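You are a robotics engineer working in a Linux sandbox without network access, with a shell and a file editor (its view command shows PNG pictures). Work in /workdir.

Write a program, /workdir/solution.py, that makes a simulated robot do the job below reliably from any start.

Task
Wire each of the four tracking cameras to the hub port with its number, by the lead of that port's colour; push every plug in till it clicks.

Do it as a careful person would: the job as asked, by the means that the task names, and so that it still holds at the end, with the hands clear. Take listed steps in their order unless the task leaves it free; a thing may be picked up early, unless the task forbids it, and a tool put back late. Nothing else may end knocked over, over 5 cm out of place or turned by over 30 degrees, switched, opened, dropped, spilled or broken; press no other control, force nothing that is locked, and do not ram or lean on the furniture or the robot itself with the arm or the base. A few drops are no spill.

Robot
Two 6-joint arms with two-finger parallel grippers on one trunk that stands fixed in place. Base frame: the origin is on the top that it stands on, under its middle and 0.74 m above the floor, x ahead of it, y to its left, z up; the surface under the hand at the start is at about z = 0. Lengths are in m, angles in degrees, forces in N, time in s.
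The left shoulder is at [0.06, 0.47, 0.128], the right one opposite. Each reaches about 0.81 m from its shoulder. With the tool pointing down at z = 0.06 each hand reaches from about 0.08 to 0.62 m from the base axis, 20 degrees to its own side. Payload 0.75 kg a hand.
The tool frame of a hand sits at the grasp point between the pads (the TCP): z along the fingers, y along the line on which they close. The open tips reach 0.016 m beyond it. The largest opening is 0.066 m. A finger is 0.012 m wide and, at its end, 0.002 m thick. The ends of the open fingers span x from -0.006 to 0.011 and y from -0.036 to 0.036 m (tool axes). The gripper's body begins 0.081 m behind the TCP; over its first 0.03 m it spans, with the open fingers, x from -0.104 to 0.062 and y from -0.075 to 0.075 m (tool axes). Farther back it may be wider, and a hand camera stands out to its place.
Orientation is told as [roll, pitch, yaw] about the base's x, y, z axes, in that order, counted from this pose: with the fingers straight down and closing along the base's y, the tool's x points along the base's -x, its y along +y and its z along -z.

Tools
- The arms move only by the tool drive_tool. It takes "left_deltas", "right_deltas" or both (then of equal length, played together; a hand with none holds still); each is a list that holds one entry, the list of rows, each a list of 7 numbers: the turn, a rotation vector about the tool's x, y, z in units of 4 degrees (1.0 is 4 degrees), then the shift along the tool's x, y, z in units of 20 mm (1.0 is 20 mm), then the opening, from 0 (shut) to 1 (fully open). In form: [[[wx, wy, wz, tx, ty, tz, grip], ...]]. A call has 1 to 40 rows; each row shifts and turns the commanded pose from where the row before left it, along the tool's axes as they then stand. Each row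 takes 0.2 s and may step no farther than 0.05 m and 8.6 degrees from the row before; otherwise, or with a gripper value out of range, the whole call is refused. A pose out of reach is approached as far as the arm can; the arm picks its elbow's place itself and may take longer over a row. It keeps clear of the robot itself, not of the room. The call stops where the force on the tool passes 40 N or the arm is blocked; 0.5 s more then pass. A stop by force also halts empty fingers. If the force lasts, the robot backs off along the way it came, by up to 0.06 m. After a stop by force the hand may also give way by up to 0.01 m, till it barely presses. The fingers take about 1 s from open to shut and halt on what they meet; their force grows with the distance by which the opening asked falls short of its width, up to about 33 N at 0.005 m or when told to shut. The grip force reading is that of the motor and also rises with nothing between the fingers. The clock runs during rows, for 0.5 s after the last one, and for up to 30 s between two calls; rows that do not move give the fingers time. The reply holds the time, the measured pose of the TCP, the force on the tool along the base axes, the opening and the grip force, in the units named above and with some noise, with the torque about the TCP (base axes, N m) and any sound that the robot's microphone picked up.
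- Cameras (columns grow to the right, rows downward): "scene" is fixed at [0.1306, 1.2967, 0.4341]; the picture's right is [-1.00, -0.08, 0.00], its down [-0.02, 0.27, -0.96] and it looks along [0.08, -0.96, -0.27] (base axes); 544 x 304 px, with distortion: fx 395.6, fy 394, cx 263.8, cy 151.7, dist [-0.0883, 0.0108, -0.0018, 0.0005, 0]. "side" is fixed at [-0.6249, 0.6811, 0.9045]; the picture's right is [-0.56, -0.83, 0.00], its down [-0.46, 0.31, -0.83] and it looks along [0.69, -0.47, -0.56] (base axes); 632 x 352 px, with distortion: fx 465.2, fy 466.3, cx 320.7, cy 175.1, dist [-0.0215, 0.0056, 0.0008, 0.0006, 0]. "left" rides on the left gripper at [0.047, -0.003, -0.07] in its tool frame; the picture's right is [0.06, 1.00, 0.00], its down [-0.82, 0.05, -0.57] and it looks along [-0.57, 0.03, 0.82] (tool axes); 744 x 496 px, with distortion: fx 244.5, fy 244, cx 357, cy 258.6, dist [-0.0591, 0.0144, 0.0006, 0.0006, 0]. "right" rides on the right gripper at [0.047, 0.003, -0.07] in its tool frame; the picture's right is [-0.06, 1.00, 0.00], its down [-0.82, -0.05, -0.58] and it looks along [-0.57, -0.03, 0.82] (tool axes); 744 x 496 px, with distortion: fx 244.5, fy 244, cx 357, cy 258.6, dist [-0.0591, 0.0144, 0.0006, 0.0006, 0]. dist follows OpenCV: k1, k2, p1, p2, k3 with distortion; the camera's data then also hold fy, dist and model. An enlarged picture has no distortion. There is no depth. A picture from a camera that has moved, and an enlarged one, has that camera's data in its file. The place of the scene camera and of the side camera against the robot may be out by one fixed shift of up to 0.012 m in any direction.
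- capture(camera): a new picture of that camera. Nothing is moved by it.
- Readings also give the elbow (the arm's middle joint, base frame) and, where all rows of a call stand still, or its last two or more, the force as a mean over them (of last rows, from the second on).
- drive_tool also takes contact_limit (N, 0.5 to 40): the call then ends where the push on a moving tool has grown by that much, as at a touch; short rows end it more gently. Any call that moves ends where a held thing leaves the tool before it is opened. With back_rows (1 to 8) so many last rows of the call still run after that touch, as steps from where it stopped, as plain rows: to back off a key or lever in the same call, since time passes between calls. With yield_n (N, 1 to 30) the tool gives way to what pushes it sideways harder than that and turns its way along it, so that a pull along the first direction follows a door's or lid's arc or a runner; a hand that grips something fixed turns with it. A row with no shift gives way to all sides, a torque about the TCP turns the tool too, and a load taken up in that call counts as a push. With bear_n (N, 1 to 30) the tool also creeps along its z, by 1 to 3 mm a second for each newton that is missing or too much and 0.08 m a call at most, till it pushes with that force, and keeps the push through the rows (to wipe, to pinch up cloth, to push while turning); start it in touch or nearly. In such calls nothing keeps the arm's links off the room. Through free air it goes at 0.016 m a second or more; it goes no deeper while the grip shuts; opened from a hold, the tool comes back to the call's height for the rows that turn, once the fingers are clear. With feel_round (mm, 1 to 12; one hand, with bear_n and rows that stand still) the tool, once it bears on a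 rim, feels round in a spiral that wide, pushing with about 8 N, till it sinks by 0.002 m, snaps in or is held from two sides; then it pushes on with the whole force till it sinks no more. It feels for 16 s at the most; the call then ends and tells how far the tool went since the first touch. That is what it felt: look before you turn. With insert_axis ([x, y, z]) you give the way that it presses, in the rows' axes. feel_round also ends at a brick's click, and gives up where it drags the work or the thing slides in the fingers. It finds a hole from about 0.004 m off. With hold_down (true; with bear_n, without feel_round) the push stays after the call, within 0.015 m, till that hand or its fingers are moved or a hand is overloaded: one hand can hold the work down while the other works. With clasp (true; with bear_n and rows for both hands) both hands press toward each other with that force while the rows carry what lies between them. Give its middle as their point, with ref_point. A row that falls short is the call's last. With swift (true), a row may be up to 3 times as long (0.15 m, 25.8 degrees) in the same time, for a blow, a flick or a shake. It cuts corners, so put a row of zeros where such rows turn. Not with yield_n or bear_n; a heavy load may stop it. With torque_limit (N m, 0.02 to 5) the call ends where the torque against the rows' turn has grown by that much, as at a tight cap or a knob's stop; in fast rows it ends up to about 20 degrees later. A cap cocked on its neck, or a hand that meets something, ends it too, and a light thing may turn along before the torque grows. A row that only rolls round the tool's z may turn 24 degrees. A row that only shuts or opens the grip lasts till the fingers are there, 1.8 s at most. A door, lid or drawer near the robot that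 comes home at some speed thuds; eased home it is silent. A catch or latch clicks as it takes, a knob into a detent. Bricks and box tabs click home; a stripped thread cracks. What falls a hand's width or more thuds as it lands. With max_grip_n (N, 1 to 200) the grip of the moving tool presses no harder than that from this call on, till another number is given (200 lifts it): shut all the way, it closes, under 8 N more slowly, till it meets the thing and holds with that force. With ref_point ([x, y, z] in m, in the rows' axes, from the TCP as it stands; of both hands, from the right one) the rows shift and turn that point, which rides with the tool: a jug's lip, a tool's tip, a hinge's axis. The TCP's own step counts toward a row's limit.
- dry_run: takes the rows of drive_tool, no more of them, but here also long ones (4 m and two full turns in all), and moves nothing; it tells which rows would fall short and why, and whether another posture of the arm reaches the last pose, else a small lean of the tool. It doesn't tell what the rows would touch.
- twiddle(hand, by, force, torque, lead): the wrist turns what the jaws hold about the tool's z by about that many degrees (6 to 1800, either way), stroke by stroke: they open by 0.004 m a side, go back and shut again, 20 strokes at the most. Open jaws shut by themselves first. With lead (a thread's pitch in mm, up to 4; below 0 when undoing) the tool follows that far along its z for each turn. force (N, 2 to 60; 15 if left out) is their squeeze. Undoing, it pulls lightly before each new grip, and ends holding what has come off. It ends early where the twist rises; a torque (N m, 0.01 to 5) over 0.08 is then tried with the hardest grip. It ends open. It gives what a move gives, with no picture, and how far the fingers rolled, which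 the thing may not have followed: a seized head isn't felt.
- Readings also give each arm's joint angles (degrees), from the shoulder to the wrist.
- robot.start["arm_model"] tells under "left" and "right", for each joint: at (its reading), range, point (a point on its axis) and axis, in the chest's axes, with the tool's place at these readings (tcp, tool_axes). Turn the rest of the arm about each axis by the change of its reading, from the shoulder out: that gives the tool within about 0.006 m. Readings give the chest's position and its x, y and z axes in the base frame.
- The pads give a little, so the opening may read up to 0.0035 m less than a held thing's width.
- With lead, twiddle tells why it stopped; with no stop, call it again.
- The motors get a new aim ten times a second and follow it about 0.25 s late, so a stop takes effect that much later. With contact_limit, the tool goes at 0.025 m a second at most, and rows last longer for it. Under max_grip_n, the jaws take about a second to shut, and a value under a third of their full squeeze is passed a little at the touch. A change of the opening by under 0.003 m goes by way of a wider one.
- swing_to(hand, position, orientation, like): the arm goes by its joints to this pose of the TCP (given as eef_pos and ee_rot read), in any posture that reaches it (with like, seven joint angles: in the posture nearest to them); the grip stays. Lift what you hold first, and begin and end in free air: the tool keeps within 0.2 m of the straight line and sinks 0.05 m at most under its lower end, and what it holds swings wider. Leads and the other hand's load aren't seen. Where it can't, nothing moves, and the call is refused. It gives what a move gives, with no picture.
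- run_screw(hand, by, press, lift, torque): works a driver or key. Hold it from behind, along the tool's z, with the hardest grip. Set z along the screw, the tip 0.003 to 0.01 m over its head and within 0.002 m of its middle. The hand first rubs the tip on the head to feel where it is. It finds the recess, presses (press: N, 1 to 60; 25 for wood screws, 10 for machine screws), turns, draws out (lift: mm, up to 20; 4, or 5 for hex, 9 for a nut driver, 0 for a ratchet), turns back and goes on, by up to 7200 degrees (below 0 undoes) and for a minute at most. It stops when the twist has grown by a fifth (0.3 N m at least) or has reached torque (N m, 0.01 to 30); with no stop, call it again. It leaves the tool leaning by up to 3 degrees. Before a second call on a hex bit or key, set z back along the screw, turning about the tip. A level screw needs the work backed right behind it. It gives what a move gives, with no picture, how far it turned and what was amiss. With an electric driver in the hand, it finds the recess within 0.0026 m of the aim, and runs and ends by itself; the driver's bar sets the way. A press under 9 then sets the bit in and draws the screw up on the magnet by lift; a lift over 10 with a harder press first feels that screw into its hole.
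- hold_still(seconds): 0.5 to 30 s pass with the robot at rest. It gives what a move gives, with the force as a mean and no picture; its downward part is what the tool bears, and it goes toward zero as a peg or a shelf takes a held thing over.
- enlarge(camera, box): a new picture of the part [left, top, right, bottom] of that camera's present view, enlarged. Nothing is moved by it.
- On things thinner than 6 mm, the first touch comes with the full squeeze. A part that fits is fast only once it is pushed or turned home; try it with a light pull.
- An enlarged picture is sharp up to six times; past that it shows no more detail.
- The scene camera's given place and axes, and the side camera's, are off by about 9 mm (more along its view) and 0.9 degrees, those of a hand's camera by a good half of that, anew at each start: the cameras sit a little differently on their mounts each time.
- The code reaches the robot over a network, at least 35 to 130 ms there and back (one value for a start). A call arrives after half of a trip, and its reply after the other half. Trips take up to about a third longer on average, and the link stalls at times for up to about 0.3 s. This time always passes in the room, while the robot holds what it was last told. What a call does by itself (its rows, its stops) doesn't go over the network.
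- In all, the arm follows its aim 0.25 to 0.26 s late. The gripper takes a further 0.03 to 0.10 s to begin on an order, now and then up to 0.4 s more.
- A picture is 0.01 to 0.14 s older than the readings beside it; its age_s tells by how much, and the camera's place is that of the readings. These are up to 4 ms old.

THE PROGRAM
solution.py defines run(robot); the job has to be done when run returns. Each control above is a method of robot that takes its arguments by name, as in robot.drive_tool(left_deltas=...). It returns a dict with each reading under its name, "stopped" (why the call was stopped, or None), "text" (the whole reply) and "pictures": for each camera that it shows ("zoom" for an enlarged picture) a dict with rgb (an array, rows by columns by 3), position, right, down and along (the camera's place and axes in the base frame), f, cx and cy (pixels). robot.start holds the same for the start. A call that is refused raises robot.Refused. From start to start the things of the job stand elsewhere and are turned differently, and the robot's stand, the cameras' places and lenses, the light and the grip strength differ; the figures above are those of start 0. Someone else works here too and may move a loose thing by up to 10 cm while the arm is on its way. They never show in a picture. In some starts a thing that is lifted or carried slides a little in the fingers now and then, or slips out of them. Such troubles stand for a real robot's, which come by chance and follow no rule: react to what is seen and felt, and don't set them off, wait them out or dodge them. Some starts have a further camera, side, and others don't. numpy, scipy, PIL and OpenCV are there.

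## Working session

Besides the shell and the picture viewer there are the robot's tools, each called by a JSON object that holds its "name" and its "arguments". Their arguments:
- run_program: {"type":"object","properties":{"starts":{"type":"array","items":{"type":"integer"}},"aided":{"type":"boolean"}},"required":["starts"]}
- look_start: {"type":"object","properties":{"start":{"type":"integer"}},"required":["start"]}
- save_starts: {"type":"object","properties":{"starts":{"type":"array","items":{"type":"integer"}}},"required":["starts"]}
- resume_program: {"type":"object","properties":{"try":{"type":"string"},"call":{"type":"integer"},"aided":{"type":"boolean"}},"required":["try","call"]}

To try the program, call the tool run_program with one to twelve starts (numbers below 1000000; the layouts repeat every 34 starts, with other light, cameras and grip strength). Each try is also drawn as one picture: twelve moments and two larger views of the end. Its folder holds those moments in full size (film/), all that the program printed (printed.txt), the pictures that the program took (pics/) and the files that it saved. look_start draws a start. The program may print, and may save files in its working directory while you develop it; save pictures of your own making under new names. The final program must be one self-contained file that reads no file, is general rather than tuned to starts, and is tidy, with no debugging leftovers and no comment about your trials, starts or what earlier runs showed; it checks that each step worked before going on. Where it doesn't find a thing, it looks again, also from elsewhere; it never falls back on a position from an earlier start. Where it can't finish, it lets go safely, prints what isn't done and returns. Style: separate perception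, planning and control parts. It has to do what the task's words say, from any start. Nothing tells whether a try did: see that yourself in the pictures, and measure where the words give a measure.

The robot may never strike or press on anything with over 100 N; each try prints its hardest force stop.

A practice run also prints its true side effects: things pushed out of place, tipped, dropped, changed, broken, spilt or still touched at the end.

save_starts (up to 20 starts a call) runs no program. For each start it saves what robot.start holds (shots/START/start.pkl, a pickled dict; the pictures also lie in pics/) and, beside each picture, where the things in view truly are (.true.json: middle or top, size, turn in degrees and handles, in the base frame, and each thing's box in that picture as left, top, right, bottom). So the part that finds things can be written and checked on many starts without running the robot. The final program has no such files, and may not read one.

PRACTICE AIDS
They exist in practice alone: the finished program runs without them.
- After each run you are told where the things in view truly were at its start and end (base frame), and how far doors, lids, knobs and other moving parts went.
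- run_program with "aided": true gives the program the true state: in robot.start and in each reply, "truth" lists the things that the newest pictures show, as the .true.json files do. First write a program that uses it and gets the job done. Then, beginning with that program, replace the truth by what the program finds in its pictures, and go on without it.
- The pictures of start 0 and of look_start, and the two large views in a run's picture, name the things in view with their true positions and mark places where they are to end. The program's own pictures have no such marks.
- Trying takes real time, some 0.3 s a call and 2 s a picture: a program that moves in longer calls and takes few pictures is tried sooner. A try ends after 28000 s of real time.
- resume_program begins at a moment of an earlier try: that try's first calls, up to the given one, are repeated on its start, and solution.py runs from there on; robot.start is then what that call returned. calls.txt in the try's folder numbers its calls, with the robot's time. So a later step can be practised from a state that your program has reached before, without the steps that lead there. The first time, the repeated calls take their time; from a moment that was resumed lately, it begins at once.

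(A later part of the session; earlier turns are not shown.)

```bash
cd /workdir; cat src/m_skills.py
```

```text
# ------------------------------------------------------------------------ looking for things

def look_down(hand, room, x, y):
    """A picture from above of the table round a place, or of as near it as the hand gets."""
    place = np.array([x, y, 0.22])
    out = (place - hand.arm.shoulder)[:2]
    if np.linalg.norm(out) < 0.2:
        yaw = np.degrees(np.arctan2(out[1], out[0]))
    else:
        yaw = 0.5 * np.degrees(np.arctan2(out[1], x + 0.2))
    ahead, past = rot("z", yaw)[:, 0], -0.04
    while room.body_distance(place + past * ahead) < 0.2:
        past += 0.01
    pitch = max(np.degrees(np.arctan2(0.05 - past, 0.29)) - 5, -22)
    hand.travel(pose(place + past * ahead, tool_turn(yaw, pitch)))
    return hand.look()


def map_round(view, place, half_size):
    """The table round a lying plug's place."""
    return TableMap(view, pose(place - BODY[2] / 2 * UP), (half_size, half_size))


def loose_plugs(table, rail, colours):
    """The plugs that lie on a map, without those that are plugged in."""
    plugs, eye = [], table.view.eye
    for colour in colours:
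        taken = [seated(s.rough)[:3, 3] - eye for s in rail.of(colour) if s.filled]
        for score, place in table.plugs(colour):
            sight = unit(place[:3, 3] - eye)
            gap = rail.gap(place[:3, 3])
            if (gap > (-0.025 if score > 0.82 else 0.02)
                    and all(np.linalg.norm(np.cross(sight, way)) > 0.035 for way in taken)):
                plugs.append(Plug(colour, place, score))
    return plugs


def hidden_plugs(table, room, colours):
    """Where leads on a map run up to an arm's foot, which may hide their plugs."""
    plugs = []
    for colour in colours:
        places = table.lead(colour)
        places = places[room.foot_distance(places) < 0.135]
        if len(places) > 20:
            nearest = places[np.argmin(room.foot_distance(places))]
            plugs.append(Plug(colour, pose((*nearest[:2], BODY[2] / 2)), 0.3, hidden=True))
    return plugs


def sight_plug(view, rail, plug, radius):
    """Bring a plug up to date from a close picture; False if that doesn't show it."""
    finds = loose_plugs(map_round(view, plug.pose[:3, 3], radius), rail, [plug.colour])
    for find in sorted(finds, key=lambda find: 2 * distance(find.pose, plug.pose) - find.score):
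        fitted, seen = measure_lying(view, plug.colour, find.pose, on_side(plug.pose))
        if seen > 0.4:
            plug.pose, plug.score = fitted, 1 + seen
            plug.covers = leads_across(view, plug.colour, fitted, 0.022)
            plug.crowded = lead_beside(view, plug.colour, fitted)
            return True
    return False


def sight_piece(view, colour, piece):
    """The piece of cable that a close picture shows nearest to where one was seen, or None."""
    table = TableMap(view, shifted(piece, -CABLE / 2 * UP), (0.045, 0.045))
    found = min(table.pieces(colour), key=lambda other: distance(other, piece), default=None)
    if found is not None and found[:3, 0] @ piece[:3, 0] < 0:
        found = found @ pose(turn=rot("z", 180))
    return found


def seen_empty(view, colour, place, slack):
    """The pose of an empty socket that a picture shows within `slack` of a pose, or None."""
    faces = [place @ pose((x, 0, 0)) for x in np.arange(-slack, slack + 0.001, 0.01)]
    finds = find_sockets(view, faces, slack + 0.03, slack + 0.02, [colour])
    return finds[0][1] if finds else None


def sight_socket(hand, socket, pitch):
    """Measure a socket from where the hand will line a plug up with it; False if it isn't seen."""
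    hand.grip = 1.0
    for gap, lift in ((0.04, 0.025), (0.08, 0.045)):
        hand.travel(shifted(Grasp(0, pitch).tool(seated(socket.rough, gap)), lift * UP))
        found = seen_empty(hand.look(), socket.colour, socket.rough, 0.03)
        if found is not None:
            fitted, seen = fit_socket(hand.look(found[:3, 3], 250), socket.colour, found,
                                      [0.01] * 3 + [5] * 3)
            socket.close[hand.name] = fitted if seen.mean() > 0.6 else found
            return True
    return False


# ------------------------------------------------------------------------ taking and putting down

def descend(hand, grasp, place, shallow=False):
    """Bring the open fingers down round a plug or a cable; False if they don't get there."""
    for lift in (0.018, 0.009):
        goal = grasp.tool(place, lift, shallow)
        hand.move(goal, step=0.01, rest=0)
        if np.linalg.norm((hand.tool - goal)[:2, 3]) > 0.003:
            hand.move(grasp.tool(place, lift - 0.002, shallow), rest=0)
    if distance(hand.tool, goal) > 0.009:
        return False
    hand.lower(grasp.tool(place, -0.005 if grasp.endwise else -0.002, shallow))
    return True


def close_in(hand, rail, plug, grasp):
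    """Bring the open fingers round a plug from the hover; False if that fails."""
    first = plug.pose
    for _ in range(2):
        hand.move(grasp.tool(plug.pose, 0.028))
        before = plug.pose
        if (not sight_plug(hand.look(plug.pose[:3, 3], 420), rail, plug, 0.045)
                or distance(first, plug.pose) > 0.03 or on_side(first) != on_side(plug.pose)):
            break
        if distance(before, plug.pose) < 0.012:
            return descend(hand, grasp, plug.pose, plug.crowded)
    return False


def grip_plug(hand, plug, grasp):
    """Shut the fingers and lift; False if they don't hold the plug."""
    hand.set_opening(0)
    narrow = not grasp.endwise and hand.opening < grasp.width - 0.0022
    if narrow and hand.opening > BODY[2] - 0.003:
        plug.pose = pose(plug.pose[:3, 3], rot("z", heading(plug.pose)) @ rot("x", 90))
    if narrow or not -0.005 < hand.opening - grasp.width < 0.0015:
        hand.set_opening(grasp.opening)
    hand.back_away(0.04)
    return hand.holds()


def lift_alone(hand, plug, grasp):
    """Check that no other lead has come up with a plug; if one has, put both back."""
    taken_at = grasp.tool(plug.pose, 0, plug.crowded)
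    plug.covers = leads_across(hand.look(), plug.colour,
                               hand.tool @ inverse(taken_at) @ plug.pose, 0.01)
    if plug.covers:
        set_down(hand, taken_at)
    return not plug.covers


def set_down(hand, tool):
    """Lower what the hand holds from above a pose until it rests, and let go."""
    for lift in (0.02, 0.012):
        hand.move(shifted(tool, lift * UP), step=0.02, rest=0)
    hand.lower(shifted(tool, -0.002 * UP))
    hand.set_opening(hand.opening + 0.013)
    hand.back_away()


def grip_cable(hand, grasp, piece):
    """Shut the fingers on a piece of cable from just above it; False, and clear, if that fails."""
    if descend(hand, grasp, shifted(piece, -0.004 * UP)):
        hand.set_opening(0)
        if 0.001 < hand.opening < CABLE + 0.003:
            return True
    hand.set_opening(grasp.opening)
    hand.back_away()
    return False


def pull_lead(hand, colour, piece, grasp, step):
    """Take a lead by a piece of its cable and draw it along by a step; False if that fails."""
    hand.grip = grasp.opening / FULL_OPENING
    for lift in (HOVER, 0.028):
        hand.travel(grasp.tool(piece, lift))
        piece = sight_piece(hand.look(), colour, piece)
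        if piece is None:
            return False
    if not grip_cable(hand, grasp, piece):
        return False
    start = hand.tool
    drawn = hand.move(shifted(start, 0.02 * UP), shifted(start, step + 0.02 * UP), step=0.015)
    set_down(hand, shifted(hand.tool, (start[2, 3] + 0.004 - hand.tool[2, 3]) * UP))
    return drawn


def take_hanging(hand, colour, plan, plug):
    """Take a plug by its sides where it hangs, near the given pose; False if that fails."""
    hand.grip = plan.grasp.opening / FULL_OPENING
    if not (hand.sweep(plan.take(plug, 1.6 * HOVER)) and hand.move(plan.take(plug, HOVER))):
        return False
    for lift, width in ((0.03, 600), (0.018, 420)):
        plug = measure_hanging(hand.look(plug[:3, 3], width), colour, plug)
        if plug is None or not hand.move(plan.take(plug, lift), step=0.015):
            return False
    for lift in (0.012, 0.006, 0.002, 0):
        hand.move(plan.take(plug, lift), step=0.01, rest=0)
    hand.set_opening(0)
    return -0.0022 < hand.opening - BODY[1] < 0.003


def hand_over(giver, taker, rail, plug, plan):
    """Pass a plug on its side to the taker; False, with the plug put back, if that fails."""
    giver.grip = plan.lift.opening / FULL_OPENING
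    for lift, radius in ((HOVER, 0.13), (0.028, 0.045)):
        giver.travel(plan.lift.tool(neck(plug.pose), lift))
        before = plug.pose
        if not sight_plug(giver.look(), rail, plug, radius) or distance(before, plug.pose) > 0.03:
            return False
    if abs(plan.spread(plug.pose)) < 90 or not grip_cable(giver, plan.lift, neck(plug.pose)):
        return False
    taken_at = giver.tool
    hold = inverse(plug.pose @ plan.flip) @ taken_at
    giver.move(shifted(taken_at, 0.08 * UP), step=0.025)
    giver.sweep(plan.meeting @ hold)
    giver.move(plan.meeting @ hold)
    passed = take_hanging(taker, plug.colour, plan, giver.tool @ inverse(hold))
    leaving = giver if passed else taker
    leaving.set_opening(RELEASE)
    leaving.move(leaving.tool @ pose((0, 0, -0.07)), step=0.02, rest=0)
    leaving.park()
    if passed:
        taker.sweep(taker.arm.drawn_in(pose(taker.tool[:3, 3], tool_turn(0, plan.grasp.pitch))))
    else:
        giver.sweep(shifted(taken_at, 0.08 * UP))
        set_down(giver, taken_at)
    return passed


# ------------------------------------------------------------------------ plugging in


class Entry:
    """The way of a held plug into its socket.

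    The readings turn what the camera sees by some degrees. So the plug is lined up with the socket
    as that is seen, but moved level and square to the rail.
    """

    # Where the nose aims on each try, left of and above the socket's middle.
    AIMS = ((0, 0.0005), (0, 0.0015), (0, -0.0005), (0, 0.001))

    def __init__(self, hand, socket, held):
        self.hand, self.colour, self.held = hand, socket.colour, held
        self.seen = socket.close[hand.name]
        self.mouth = self.seen[:3, 3]
        self.level = socket.rough[:3, :3]
        self.way = self.level[:, 0]

    def nose(self):
        return apply(self.hand.tool @ self.held, (NOSE, 0, 0))

    def offset(self):
        """How far the nose is in, left of and above the socket's middle."""
        return (self.nose() - self.mouth) @ self.level

    def tool(self, gap, aim=(0, 0)):
        """The tool's pose that puts the nose `gap` before the socket."""
        nose = pose(self.mouth + self.level @ (-gap, *aim), self.seen[:3, :3])
        return nose @ inverse(self.held @ pose((NOSE, 0, 0)))

    def look_from(self, gap):
        self.hand.move(self.tool(gap), step=0.01)
        return self.hand.look(apply(self.hand.tool @ self.held, (0.012, 0, 0)), 300)

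    def sight_mouth(self, view):
        tool = self.hand.tool
        socket = measure_socket(view, self.colour, self.seen,
                                hidden_by_hand(view, tool, tool @ self.held))
        if socket is not None:
            self.seen = pose(socket[:3, 3], self.seen[:3, :3])
            self.mouth = self.nose() - self.level @ apply(inverse(self.seen), self.nose())

    def sight_hold(self):
        """Measure how the plug is held, from where the socket's frame is clear of its outline."""
        for _ in range(3):
            view = self.look_from(STAND_OFF)
            plug = measure_held(view, self.colour, self.hand.tool @ self.held)
            if plug is not None:
                self.held = inverse(self.hand.tool) @ plug
                self.sight_mouth(view)
                if self.offset()[2] < 0.005:
                    break
        return plug is not None

    def has_room(self):
        """Whether the plug, as it is held, goes home before the fingers meet the socket's face."""
        ahead = apply(inverse(self.held), gripper_points(self.hand.opening))
        return (ahead[ahead[:, 2] < 0.08, 0].max() < BODY[0] / 2 - 0.002
                and self.hand.arm.spare_reach(self.tool(-TIP[0])) > -0.012)

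    def line_up(self):
        """Come from the stand-off to near the socket; False if the plug is badly held."""
        if not (self.hand.holds() and self.sight_hold() and self.has_room()):
            return False
        for gap in (0.032, 0.016):
            self.sight_mouth(self.look_from(gap))
        return self.hand.holds()

    def enter(self, aim):
        """Ease the nose into the socket's middle; False if it meets the rim instead."""
        for gap in (0.011, 0.008, 0.006, 0.005, 0.004, 0.0035):
            self.hand.move(self.tool(gap, aim), step=0.01, rest=0)
            if gap < 0.007 and np.linalg.norm(self.offset()[1:] - aim) < 0.0009:
                break
        for depth in (-0.002, 0.001, 0.004, 0.007):
            self.hand.move(self.tool(-depth, aim), step=0.004, rest=0)
        return self.offset()[0] > 0.0025

    def push_home(self):
        """Push the plug in until it clicks; False if it doesn't."""
        clicks = self.hand.clicks
        for force in (16, 22):
            self.hand.bear(self.way, force, 2, feel_round=3)
            if self.hand.clicks > clicks or self.offset()[0] < TIP[0] / 2:
                break
        return self.hand.clicks > clicks

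    def withdraw(self):
        for gap in (0.004, 0.012, 0.025, STAND_OFF):
            self.hand.move(self.tool(gap), step=0.008, rest=0)


def plug_in(hand, rail, socket, grasp):
    """Carry a held plug to its socket and push it home; if that fails, it stays in the hand."""
    entry = Entry(hand, socket, inverse(Grasp(0, grasp.pitch).tool(np.eye(4))))
    if not hand.carry(entry.tool(STAND_OFF), rail):
        return False
    for aim in Entry.AIMS:
        if not entry.line_up():
            break
        if entry.enter(aim) and entry.push_home():
            socket.pushed_by, socket.pushed_at = hand.name, hand.tool
            hand.set_opening(RELEASE)
            hand.back_away()
            return seen_empty(hand.look(), socket.colour, entry.seen, 0.01) is None
        rail.disturb(socket.rough, 0.07)
        entry.withdraw()
    return False


def push_again(hand, socket):
    """Take hold of a plug where it was let go and push it once more; False if none is there."""
    way = socket.rough[:3, 0]
    tool = shifted(socket.pushed_at, -0.004 * way)
    away = unit(UP - tool[:3, 2])
    hand.grip = RELEASE / FULL_OPENING
    hand.travel(shifted(tool, 0.05 * away))
    for lift in (0.025, 0.012, 0.005, 0):
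        hand.move(shifted(tool, lift * away), step=0.01, rest=0)
    hand.set_opening(0)
    there = hand.holds()
    if there:
        hand.bear(way, 16, 2)
    hand.set_opening(RELEASE)
    hand.back_away()
    return there
```

```bash
cd /workdir; cat src/p_job.py
```

```text
# ======================================================================== job

MOST_TRIES = 30         # of taking or moving a plug, for each socket
MOST_FUMBLES = 4        # vain tries in a row at taking a plug, before it is moved by its lead
MOST_PULLS = 5          # at a lead, before its plug is taken even with another lead across it
MOST_SEARCHES = 10
MOST_ROUNDS = 6         # of wiring and checking


class Job:
    def __init__(self, robot):
        self.robot = robot
        self.hands = {name: Hand(robot, name) for name in HANDS}
        self.rail = self.planner = None
        self.plugs = []
        self.pops_seen_to = 0

    def use(self, name):
        """A hand, with the other one out of its way."""
        for hand in self.hands.values():
            if hand.name != name:
                hand.park()
        return self.hands[name]

    def get_ready(self):
        """Bring both arms into their working posture and find how their cameras sit."""
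        for hand in self.hands.values():
            hand.swing(pose((0.13, 0.3 * hand.side, 0.26), tool_turn(0, 0)))
        for hand in self.hands.values():
            for x, y, pitch in ((0.13, 0.3, 0), (0.17, 0.24, -10), (0.2, 0.3, -15)):
                hand.move(pose((x, y * hand.side, 0.26), tool_turn(0, pitch)))
                if hand.calibrate(hand.look()):
                    break

    def scan_rail(self, hand, x, y):
        """The camera's place and the empty sockets that it sees, looking ahead from a place."""
        least = 0.17 if abs(y) < 0.3 else 0.26
        hand.travel(pose((max(x, least), y, 0.17), tool_turn(0, 36)))
        view = hand.look()
        faces = [pose((face, view.eye[1], 0.036), rot("z", yaw)) for yaw in (-7, 7)
                 for face in view.eye[0] + np.arange(0.1, 0.42, 0.02)]
        return view.eye, find_sockets(view, faces, 0.42, 0.05)

    def find_rail(self):
        """Look along the rail until both sockets of every colour are known."""
        pictures, blind = [], itertools.cycle((0.19, 0.32, 0.26, 0.38))
        for y in (0.22, 0.36, 0.08, 0.46, 0.28, 0.14, 0.0):
            for name, hand in self.hands.items():
                x = self.rail.face_x(y * hand.side) - 0.14 if self.rail else next(blind)
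                eye, finds = self.scan_rail(hand if y == 0.22 else self.use(name), x, y * hand.side)
                if finds:
                    pictures.append((eye, finds))
                    self.rail = Rail(pictures)
            if self.rail and len(self.rail.sockets) == 2 * len(COLOURS):
                break
        if self.rail:
            self.planner = Planner(self.rail, [hand.arm for hand in self.hands.values()],
                                   lambda arm, tools: self.use(arm.name).could_go(tools))

    def missing(self):
        """The colours of which fewer plugs have been seen clearly than sockets are empty."""
        return [colour for colour in COLOURS
                if sum(p.colour == colour and p.score > 0.82 for p in self.plugs)
                < sum(not s.filled for s in self.rail.of(colour))]

    def note(self, plugs):
        """Add plugs to those known; of two sightings of one plug the clearer is kept."""
        known, self.plugs = self.plugs + plugs, []
        for plug in sorted(known, key=lambda plug: -plug.score):
            if all(p.colour != plug.colour or distance(p.pose, plug.pose) > 0.06 for p in self.plugs):
                self.plugs.append(plug)

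    def look_for_plugs(self, hand, x, y):
        room, missing = self.planner.room, self.missing()
        table = map_round(look_down(hand, room, x, y), np.array([x, y, BODY[2] / 2]), 0.28)
        self.note(loose_plugs(table, self.rail, missing) + hidden_plugs(table, room, missing))

    def search(self, offset):
        """Look over the table strip by strip until no plug is missing."""
        for y, first in ((0.3, 0.1), (0.08, 0.1), (0.5, 0.18)):
            for name, hand in self.hands.items():
                last = self.rail.face_x(y * hand.side) - 0.07
                for x in np.linspace(last, first, int(np.ceil(abs(last - first) / 0.14)) + 1):
                    if self.missing():
                        self.look_for_plugs(self.use(name), x + offset, (y - offset) * hand.side)

    def take(self, hand, socket, plug, grasp, room):
        """Take a plug as planned; False if it has to be planned anew."""
        planned_for, was_covered = plug.pose, bool(plug.covers)
        careful = socket.pulls < MOST_PULLS
        hand.grip = grasp.opening / FULL_OPENING
        hand.travel(grasp.tool(plug.pose, HOVER))
        socket.fumbles += 1
        if not sight_plug(hand.look(), self.rail, plug, 0.13):
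            self.plugs.remove(plug)
            self.look_for_plugs(hand, *planned_for[:2, 3])
            return False
        if plug.covers and careful:
            socket.fumbles = MOST_FUMBLES * was_covered
            return False
        if (distance(planned_for, plug.pose) > 0.045 or on_side(plug.pose) != on_side(planned_for)
                or abs(wrap(heading(plug.pose) - heading(planned_for))) > 25
                or not self.planner.feasible(hand.arm, grasp, plug.pose, room=room)
                or not self.planner.allowed(hand.arm, grasp, plug.pose, 0.003)):
            return False
        self.rail.disturb(plug.pose, 0.11)
        if not (close_in(hand, self.rail, plug, grasp) and grip_plug(hand, plug, grasp)):
            return False
        alone = not careful or lift_alone(hand, plug, grasp)
        socket.fumbles = 0 if alone else MOST_FUMBLES
        return alone

    def put_down(self, hand, plug, grasp, spot, socket, other_end):
        """Carry a plug to a place and set it down where no other lead lies."""
        release = grasp.released()
        if hand.carry(release.tool(spot, 0.055), self.rail):
            clutter = map_round(hand.look(), spot[:3, 3], 0.1).clutter(plug.colour)
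            free = self.planner.spot(hand.arm, grasp, plug.pose, socket, other_end, spot, clutter)
            spot = spot if free is None else free
            hand.move(release.tool(spot, 0.04), rest=0)
            plug.pose, plug.covers = spot, []
        else:
            plug.pose = pose((*hand.tool[:2, 3], spot[2, 3]), spot[:3, :3])
        if hand.holds():
            set_down(hand, release.tool(plug.pose))

    def pull_out(self, socket, plug):
        """Draw a plug that can't be taken where it lies into the open by its lead."""
        socket.fumbles, socket.pulls = 0, socket.pulls + 1
        place = np.r_[plug.pose[:2, 3], np.clip(plug.pose[2, 3], 0, BODY[2] / 2)]
        hand = self.use("left" if place[1] > 0 else "right")
        table = map_round(look_down(hand, self.planner.room, *place[:2]), place, 0.25)
        plan = self.planner.pull(plug.pose, follow(table.pieces(plug.colour), plug.pose),
                                 table.clutter(plug.colour))
        self.plugs.remove(plug)
        if plan is not None:
            arm, grasp, piece, step = plan
            hand = self.use(arm.name)
            self.rail.disturb(piece, 0.11)
            pulled = pull_lead(hand, plug.colour, piece, grasp, step)
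            self.look_for_plugs(hand, *(place + pulled * step)[:2])

    def move_plug(self, socket, plug, other_end):
        """Bring a plug to where it can be taken straight to its socket."""
        plan = self.planner.shift(plug.pose, socket, other_end)
        if plan is None:
            self.pull_out(socket, plug)
            return
        arm, grasp, spot = plan
        hand = self.use(arm.name)
        room = min(self.planner.clearance(arm, grasp, plug.pose) - 0.012, 0.006)
        if self.take(hand, socket, plug, grasp, room):
            self.put_down(hand, plug, grasp, spot, socket, other_end)

    def deliver(self, hand, socket, plug, grasp, other_end):
        """Plug in what a hand holds, or else put it down before its socket."""
        socket.filled = plug_in(hand, self.rail, socket, grasp)
        if hand.holds():
            spot = seated(socket.level(hand.name), CARRY_GAP)
            spot[2, 3] = resting_height(plug.pose)
            self.put_down(hand, plug, grasp, spot, socket, other_end)
        else:
            self.plugs.remove(plug)

    def knows(self, arm, socket, pitch):
        """Whether a hand has measured a socket; if not, it does so now."""
        if arm.name in socket.close:
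            return True
        socket.tries -= sight_socket(self.use(arm.name), socket, pitch)
        return False

    def pass_on(self, socket, plug, plan, other_end):
        """Set a plug upright by a hand-over and plug it in."""
        socket.fumbles += 1
        self.rail.disturb(plug.pose, 0.11)
        giver, taker = self.use(plan.giver.name), self.hands[plan.taker.name]
        if hand_over(giver, taker, self.rail, plug, plan):
            socket.fumbles = 0
            self.deliver(taker, socket, plug, plan.grasp, other_end)

    def work_on(self, socket, plug, other_end):
        """One step toward filling a socket: measure it, move its plug within reach, or plug in."""
        socket.tries += 1
        fresh = socket.fumbles < MOST_FUMBLES - 1
        if plug.hidden or socket.fumbles >= MOST_FUMBLES:
            self.pull_out(socket, plug)
        elif fresh and on_side(plug.pose) and (plan := self.planner.handover(plug.pose, socket)):
            if self.knows(plan.taker, socket, plan.grasp.pitch):
                self.pass_on(socket, plug, plan, other_end)
        elif fresh and (plan := self.planner.direct(plug.pose, socket)):
            arm, grasp = plan
            hand = self.use(arm.name)
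            if self.knows(arm, socket, grasp.pitch) and self.take(hand, socket, plug, grasp, 0.008):
                self.deliver(hand, socket, plug, grasp, other_end)
        else:
            self.move_plug(socket, plug, other_end)

    def wire(self):
        """Work until every socket is filled or has had its tries."""
        searches = 0
        while any(not s.filled and s.tries < MOST_TRIES for s in self.rail.sockets):
            task = self.planner.next_task(self.plugs, MOST_TRIES)
            if task is not None:
                self.work_on(*task)
            elif searches < MOST_SEARCHES:
                self.search((0, 0.04, -0.03)[searches % 3])
                searches += 1
            else:
                return

    def inspect(self):
        """Look along the rail once more; False if a plug has come out again."""
        filled = [socket for socket in self.rail.sockets if socket.filled]
        across = [socket.rough[1, 3] for socket in self.rail.sockets]
        for y in np.linspace(max(across) - 0.06, min(across) + 0.06, 3):
            hand = self.use("left" if y > 0 else "right")
            _, finds = self.scan_rail(hand, self.rail.face_x(y) - 0.13, y)
            for socket, (colour, found) in itertools.product(filled, finds):
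                if socket.filled and socket.colour == colour and distance(socket.rough, found) < 0.06:
                    arm, pitch = self.planner.entry_options(socket)[0]
                    socket.filled = not sight_socket(self.use(arm.name), socket, pitch)
        return all(socket.filled for socket in filled)

    def secure(self):
        """Push those plugs once more that may have been loosened; False if there were any."""
        pops = sum(hand.pops for hand in self.hands.values())
        doubtful = [socket for socket in self.rail.sockets
                    if socket.filled and (socket.disturbed or pops > self.pops_seen_to)]
        self.pops_seen_to = pops
        for socket in doubtful:
            socket.filled, socket.disturbed = push_again(self.use(socket.pushed_by), socket), False
        return not doubtful

    def do(self):
        self.get_ready()
        self.find_rail()
        for _ in range(MOST_ROUNDS if self.rail else 0):
            self.wire()
            if self.inspect() and self.secure():
                break

    def finish(self):
        """Let go safely, take the hands clear and tell what is not done."""
        for hand in self.hands.values():
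            if hand.holds():
                set_down(hand, shifted(hand.tool, (0.012 - hand.tool[2, 3]) * UP))
            hand.grip = 1.0
            hand.park()
        for colour in COLOURS:
            filled = sum(s.filled for s in self.rail.of(colour)) if self.rail else 0
            if filled < 2:
                print(f"Not done: the {colour} lead has {filled} of its 2 plugs in.")


def run(robot):
    job = Job(robot)
    try:
        job.do()
    except robot.Refused as refusal:
        print("Stopped, as the robot refused a call:", refusal)
    job.finish()
```

```bash
cd /workdir; cat src/a_head.py src/b_view.py src/c_socket.py
```

```text
"""Wire four tracking cameras to their hub ports with the leads of the ports' colours.

Each colour marks two sockets, one on a camera and one on the hub. The hand cameras find the
sockets and the loose plugs; a hand takes a plug from above, lines it up by sight and pushes it in.

Parts: geometry, perception, planning, control, job. Lengths are in m, angles in degrees.
A pose is a 4 x 4 matrix. Plug and socket frames have x along the way in, y left and z up.
"""
import itertools
import re

import cv2
import numpy as np
from scipy.spatial.transform import Rotation

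COLOURS = ("red", "yellow", "green", "blue")
HANDS = ("left", "right")

# A plug, about the middle of its body.
BODY = np.array([0.028, 0.017, 0.015])
BODY_ROUNDING = 0.0018
TIP = np.array([0.0128, 0.012, 0.0082])
TIP_CHAMFER = 0.0016
NOSE = BODY[0] / 2 + TIP[0]
CABLE = 0.006

# A socket's print, width by height: the coloured frame outside and inside, and the metal rim.
FRAME_OUTER = np.array([0.029, 0.0258])
FRAME_INNER = np.array([0.0191, 0.0163])
RIM = np.array([0.0136, 0.0097])


# ======================================================================== geometry

def rot(axis, degrees):
    return Rotation.from_euler(axis, degrees, degrees=True).as_matrix()


def pose(position=(0.0, 0.0, 0.0), turn=None):
    matrix = np.eye(4)
    matrix[:3, 3] = position
    if turn is not None:
        matrix[:3, :3] = turn
    return matrix


def inverse(matrix):
    return pose(-matrix[:3, :3].T @ matrix[:3, 3], matrix[:3, :3].T)


def apply(matrix, points):
    return np.asarray(points, float) @ matrix[:3, :3].T + matrix[:3, 3]


def shifted(matrix, step):
    return pose(matrix[:3, 3] + step, matrix[:3, :3])


def turn_vector(turn):
    """The rotation vector of a rotation matrix, in degrees."""
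    return Rotation.from_matrix(turn).as_rotvec(degrees=True)


def turn_matrix(vector):
    return Rotation.from_rotvec(vector, degrees=True).as_matrix()


def distance(first, second):
    return float(np.linalg.norm(first[:3, 3] - second[:3, 3]))


def turn_between(first, second):
    return float(np.linalg.norm(turn_vector(first[:3, :3].T @ second[:3, :3])))


def heading(matrix):
    return float(np.degrees(np.arctan2(matrix[1, 0], matrix[0, 0])))


def wrap(degrees):
    return (degrees + 180.0) % 360.0 - 180.0


def unit(vectors):
    vectors = np.asarray(vectors, float)
    return vectors / (np.linalg.norm(vectors, axis=-1, keepdims=True) + 1e-12)


# ======================================================================== perception

TABLE_TINT = np.array([1.19, 1.0, 0.786])
# Hue range and least saturation of each lead, once the picture is white balanced.
HUES = {"red": (-18, 15, 0.40), "yellow": (37, 60, 0.50), "green": (72, 165, 0.17),
        "blue": (200, 250, 0.25)}
# The direction in RGB in which each socket frame differs from the dark face round it.
FRAME_TINTS = {"red": (0.90, -0.30, -0.30), "yellow": (0.35, 0.60, -0.72),
               "green": (-0.55, 0.80, -0.25), "blue": (-0.62, -0.10, 0.78)}


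def white_balance(picture):
    """Channel gains that give the table, which fills the top of a hand picture, its known tint."""
    rgb = picture["rgb"]
    seen = np.median(rgb[:rgb.shape[0] // 4].reshape(-1, 3), axis=0) + 1.0
    return np.clip(TABLE_TINT * seen[1] / seen, 0.8, 1.25)


class View:
    """A white balanced picture with the geometry of its camera."""

    def __init__(self, picture, gains):
        self.rgb = picture["rgb"].astype(np.float32) * np.float32(gains / 255.0)
        self.height, self.width = self.rgb.shape[:2]
        self.focal = np.array([picture["f"], picture.get("fy", picture["f"])], float)
        self.centre = np.array([picture["cx"], picture["cy"]], float)
        self.dist = np.array(picture.get("dist", np.zeros(5)), float)
        u, _, v = np.linalg.svd(np.array([picture["right"], picture["down"], picture["along"]]).T)
        self.place(pose(picture["position"], u @ v))
        self._hsv = None
        self._members = {}

    def place(self, camera):
        self.pose, self.eye = camera, camera[:3, 3]

    def project(self, points):
        """Pixels of base frame points; those far off the optical axis go outside the picture."""
        local = (np.asarray(points, float) - self.eye) @ self.pose[:3, :3]
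        depth = np.maximum(local[..., 2], 1e-4)
        x, y = local[..., 0] / depth, local[..., 1] / depth
        r2 = np.minimum(x * x + y * y, 5.0)
        k1, k2, p1, p2, k3 = self.dist
        gain = 1 + r2 * (k1 + r2 * (k2 + r2 * k3))
        bent = np.stack([x * gain + 2 * p1 * x * y + p2 * (r2 + 2 * x * x),
                         y * gain + 2 * p2 * x * y + p1 * (r2 + 2 * y * y)], axis=-1)
        return np.where(x[..., None] ** 2 + y[..., None] ** 2 < 5.0,
                        bent * self.focal + self.centre, -1000.0)

    def rays(self, pixels):
        matrix = np.array([[self.focal[0], 0, self.centre[0]], [0, self.focal[1], self.centre[1]],
                           [0, 0, 1]])
        flat = cv2.undistortPoints(np.asarray(pixels, float).reshape(-1, 1, 2), matrix, self.dist)
        return unit(np.c_[flat.reshape(-1, 2), np.ones(len(flat))] @ self.pose[:3, :3].T)

    def inside(self, pixels, margin=0.0):
        limit = np.array([self.width, self.height]) - 1 - margin
        return np.all((pixels >= margin) & (pixels <= limit), axis=-1)

    def pixels_per_metre(self, point):
        return self.focal[0] / max((point - self.eye) @ self.pose[:3, 2], 0.02)

    def hsv(self):
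        if self._hsv is None:
            self._hsv = cv2.cvtColor(cv2.GaussianBlur(self.rgb, (0, 0), 0.8), cv2.COLOR_RGB2HSV)
        return self._hsv

    def member(self, colour):
        """How surely each pixel has a lead's colour, from 0 to 1."""
        if colour not in self._members:
            low, high, least = HUES[colour]
            hue, saturation, value = cv2.split(self.hsv())
            off = np.abs(wrap(hue - (low + high) / 2)) - (high - low) / 2
            self._members[colour] = (np.clip(0.5 - off / 5, 0, 1)
                                     * np.clip(0.5 + (saturation - least) / 0.1, 0, 1)
                                     * np.clip((saturation * value - 0.015) / 0.025, 0, 1)
                                     ).astype(np.float32)
        return self._members[colour]


def sample(image, pixels):
    """Bilinear samples of an image at a two dimensional array of pixels; 0 outside it."""
    return cv2.remap(image, np.ascontiguousarray(pixels, np.float32), None, cv2.INTER_LINEAR)


# ------------------------------------------------------------------------ fitting edges

PROFILE_STEP = 0.5


def profiles(image, pixels, normals, reach, spread):
    """The image along each normal, averaged across it; also the offsets sampled."""
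    offsets = np.arange(-reach - 4, reach + 4.01, PROFILE_STEP)
    along = pixels[:, None] + offsets[None, :, None] * normals[:, None]
    across = normals[:, None, ::-1] * (1, -1)
    lines = [sample(image, along + k * spread * across) for k in (-1, -0.5, 0, 0.5, 1)]
    return np.mean(lines, axis=0), offsets


def slope(lines):
    """The change of each profile from one pixel before to one pixel after."""
    return np.roll(lines, -2, axis=1) - np.roll(lines, 2, axis=1)


def peaks(response, offsets, reach, choice=None):
    """Place (to a part of a pixel) and height of the best peak of each row within reach."""
    rows = np.arange(len(response))
    crest = (response >= np.roll(response, 1, axis=1)) & (response >= np.roll(response, -1, axis=1))
    merit = (response if choice is None else choice) * crest * (np.abs(offsets) <= reach)
    best = np.clip(np.argmax(merit * (1 - 0.3 * (offsets / reach) ** 2), axis=1), 2,
                   len(offsets) - 3)
    before, at, after = (response[rows, best + k] for k in (-2, 0, 2))
    part = np.clip((after - before) / np.maximum(2 * at - before - after, 1e-6), -1, 1)
    return offsets[best] + part * PROFILE_STEP, np.maximum(merit[rows, best], 0)


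def outward_normals(view, points, tangents, outwards):
    """Pixels of edge points and their picture normals, turned to the side of `outwards`."""
    pixels = view.project(points)
    normals = unit(view.project(points + 1e-4 * tangents) - pixels)[:, ::-1] * (1, -1)
    side = np.sum((view.project(points + 1e-4 * outwards) - pixels) * normals, axis=1)
    return pixels, normals * np.where(side < 0, -1.0, 1.0)[:, None]


def solve_pose(view, current, points, targets, normals, weights, prior, sigma, slack):
    """The pose that puts model points on their edges, with a robust loss and a prior.

    `sigma` holds the prior's spread along and about its own axes; `slack` is the pixel error
    beyond which an edge point is taken for an outlier. Returns the pose and the pixel errors.
    """
    def moved(matrix, step):
        return matrix @ pose(step[:3], turn_matrix(step[3:]))

    def errors(matrix):
        return np.sum((view.project(apply(matrix, points)) - targets) * normals, axis=1)

    probes = np.diag([1e-5] * 3 + [0.02] * 3)
    stiffness = 1 / np.asarray(sigma, float)
    for width in (4 * slack, 2 * slack, slack, slack):
        error = errors(current)
        jacobian = np.stack([(errors(moved(current, p)) - error) / p.sum() for p in probes], axis=1)
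        trust = np.sqrt(weights) / (1 + (error / width) ** 2) / slack
        off = inverse(prior) @ current
        off = np.r_[off[:3, 3], turn_vector(off[:3, :3])]
        step = np.linalg.lstsq(np.vstack([jacobian * trust[:, None], np.diag(stiffness)]),
                               -np.r_[error * trust, off * stiffness], rcond=None)[0]
        current = moved(current, step)
    return current, errors(current)


# ------------------------------------------------------------------------ sockets

def socket_edges(count=9):
    """Points on a socket's print: place, tangent, outward direction, rectangle and side."""
    rows = []
    for ring, size in enumerate((FRAME_OUTER, FRAME_INNER, RIM)):
        for side, (y, z) in enumerate(((1, 0), (-1, 0), (0, 1), (0, -1))):
            for s in np.linspace(-0.8, 0.8, count):
                place = (0, (y + s * abs(z)) * size[0] / 2, (z + s * abs(y)) * size[1] / 2)
                rows.append((*place, 0, abs(z), abs(y), 0, y, z, ring, side))
    rows = np.array(rows)
    return rows[:, :3], rows[:, 3:6], rows[:, 6:9], rows[:, 9].astype(int), rows[:, 10].astype(int)


def fit_socket(view, colour, guess, sigma, reach=0.002, hidden=None):
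    """Refine a socket's pose. Returns it with the share of each rectangle's sides that was seen.

    `hidden` tells which base frame points something in the hand covers.
    """
    points, tangents, outwards, ring, side = socket_edges()
    tint = view.rgb @ np.float32(FRAME_TINTS[colour])
    light = view.rgb.mean(axis=2)
    scale = view.pixels_per_metre(guess[:3, 3])
    current, good = guess, np.zeros(len(points), bool)
    for span in (reach, reach / 2, 0.0007, 0.0005):
        span = max(span * scale, 1.5)
        turn = current[:3, :3].T
        world = apply(current, points)
        pixels, normals = outward_normals(view, world, tangents @ turn, outwards @ turn)
        spread = max(0.0007 * scale, 0.7)
        lines, offsets = profiles(tint, pixels, normals, span, spread)
        response = slope(lines) * np.where(ring == 0, -1, 1)[:, None]
        lines, _ = profiles(light, pixels, normals, span, spread)
        gap = int(np.clip(0.0006 * scale, 1.5, 4) / PROFILE_STEP)
        ridge = lines - (np.roll(lines, gap, axis=1) + np.roll(lines, -gap, axis=1)) / 2
        response[ring == 2] = ridge[ring == 2]
        found, strength = peaks(response, offsets, span)
        usable = view.inside(pixels, span + 4) & (strength > 0.008) & ((ring < 2) | (scale > 2500))
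        if hidden is not None:
            usable &= ~hidden(world)
        if usable.sum() < 8:
            return current, np.zeros((3, 4))
        weights = usable * np.clip(strength / 0.03, 0, 1)
        slack = max(0.5, span / 6)
        current, error = solve_pose(view, current, points, pixels + found[:, None] * normals,
                                    normals, weights, guess, sigma, slack)
        good = usable & (np.abs(error) < max(0.6, 0.00017 * scale))
    seen = [[good[(ring == r) & (side == s)].mean() for s in range(4)] for r in range(3)]
    return current, np.array(seen)


def measure_socket(view, colour, guess, hidden):
    """The pose of a socket of known turn, near `guess` and partly hidden by the hand; or None."""
    points, _, outwards, ring, _ = socket_edges()
    points, inwards = points[ring < 2], (outwards * np.where(ring == 0, -1, 1)[:, None])[ring < 2]
    tint = view.rgb @ np.float32(FRAME_TINTS[colour])
    across = np.arange(-0.009, 0.0091, 0.0007)
    shifts = np.array(list(itertools.product((-0.006, 0, 0.006), across, across)))
    places = points + shifts[:, None]
    on, off = (sample(tint, view.project(apply(guess, places + step * inwards)))
               for step in (0.0007, -0.0007))
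    visible = ~hidden(apply(guess, places.reshape(-1, 3))).reshape(on.shape)
    score = (np.clip(on - off, -0.03, 0.03) * visible).sum(axis=1)
    fits = [fit_socket(view, colour, guess @ pose(shift), [0.004] * 3 + [0.5] * 3, 0.0012, hidden)
            for shift in ((0, 0, 0), *shifts[np.argsort(-score)[:3]])]
    socket, seen = max(fits, key=lambda fit: fit[1].sum())
    if seen[:, :2].sum() < 0.5 or seen[:, 2:].sum() < 1.5:
        return None
    if min(seen[:2].sum(axis=0)[:2]) < 1:
        # Too little is seen to tell its distance, so that stays as it was.
        ray = socket[:3, 3] - view.eye
        socket = shifted(socket, ray * ((guess - socket)[:3, 3] @ guess[:3, 0]) / (ray @ guess[:3, 0]))
    return socket


def frame_response(tint, step):
    """How well a coloured frame, upright and of the right size, is centred at each map cell."""
    outer, inner = FRAME_OUTER / 2 / step, FRAME_INNER / 2 / step
    middle, band = (outer + inner) / 2, (outer - inner).mean()
    thin = max(1, int(round(band / 2)))
    contrasts = []
    for axis in (0, 1):
        length = int(inner[1 - axis]) * 2 - 1
        strip = cv2.blur(tint, (thin, length) if axis == 0 else (length, thin))
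        for sign in (-1, 1):
            on, out, within = (np.roll(strip, sign * int(round(d)), axis=1 - axis) for d in
                               (middle[axis], middle[axis] + band, middle[axis] - band))
            contrasts += [on - out, on - within]
    contrasts = np.sort(contrasts, axis=0)
    return (contrasts[0] + contrasts[1]) / 2


def search_sockets(view, colour, faces, width, height, count):
    """Likely poses of sockets of a colour on the given trial faces, best first."""
    step = 0.001
    y, z = np.meshgrid(np.arange(-width, width, step), np.arange(-height, height, step))
    cells = np.stack([np.zeros_like(y), y, z], axis=-1)
    tint = view.rgb @ np.float32(FRAME_TINTS[colour])
    if view.pixels_per_metre(faces[0][:3, 3]) > 2 / step:
        tint = cv2.GaussianBlur(tint, (0, 0), 1.5)
    finds = []
    for face in faces:
        pixels = view.project(apply(face, cells))
        response = frame_response(sample(tint, pixels), step) * view.inside(pixels)
        tops = (response > 0.012) & (response >= cv2.dilate(response, np.ones((15, 15))))
        finds += [(response[i, j], face @ pose(cells[i, j])) for i, j in np.argwhere(tops)]
    best = []
    for _, found in sorted(finds, key=lambda find: -find[0]):
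        ray = unit(found[:3, 3] - view.eye)
        if len(best) < count and all(ray @ unit(b[:3, 3] - view.eye) < 0.9992 for b in best):
            best.append(found)
    return best


def frame_colour(view, socket):
    """The lead colour that a socket's frame has against its own dark middle, or None."""
    points, _, _, ring, _ = socket_edges()
    band = (points[ring == 0] + points[ring == 1]) / 2
    on, within = (np.median(sample(view.rgb, view.project(apply(socket, p))[None])[0], axis=0)
                  for p in (band, 0.45 * points[ring == 2]))
    own = np.maximum(on - 0.7 * within, 1e-3)
    hue, saturation, _ = cv2.cvtColor(np.float32([[own]]), cv2.COLOR_RGB2HSV)[0, 0]
    for colour, (low, high, _) in HUES.items():
        if saturation > 0.25 and abs(wrap(hue - (low + high) / 2)) < (high - low) / 2 + 7:
            return colour
    return None


def find_sockets(view, faces, width, height, colours=COLOURS):
    """The sockets that a picture shows clearly near the trial faces, as (colour, pose)."""
    finds = []
    for colour in colours:
        for guess in search_sockets(view, colour, faces, width, height, 5):
            socket, seen = fit_socket(view, colour, guess, [0.03] * 3 + [4] * 3)
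            if seen[:2].mean() > 0.75 and frame_colour(view, socket) == colour:
                finds.append((colour, socket))
    return finds
```

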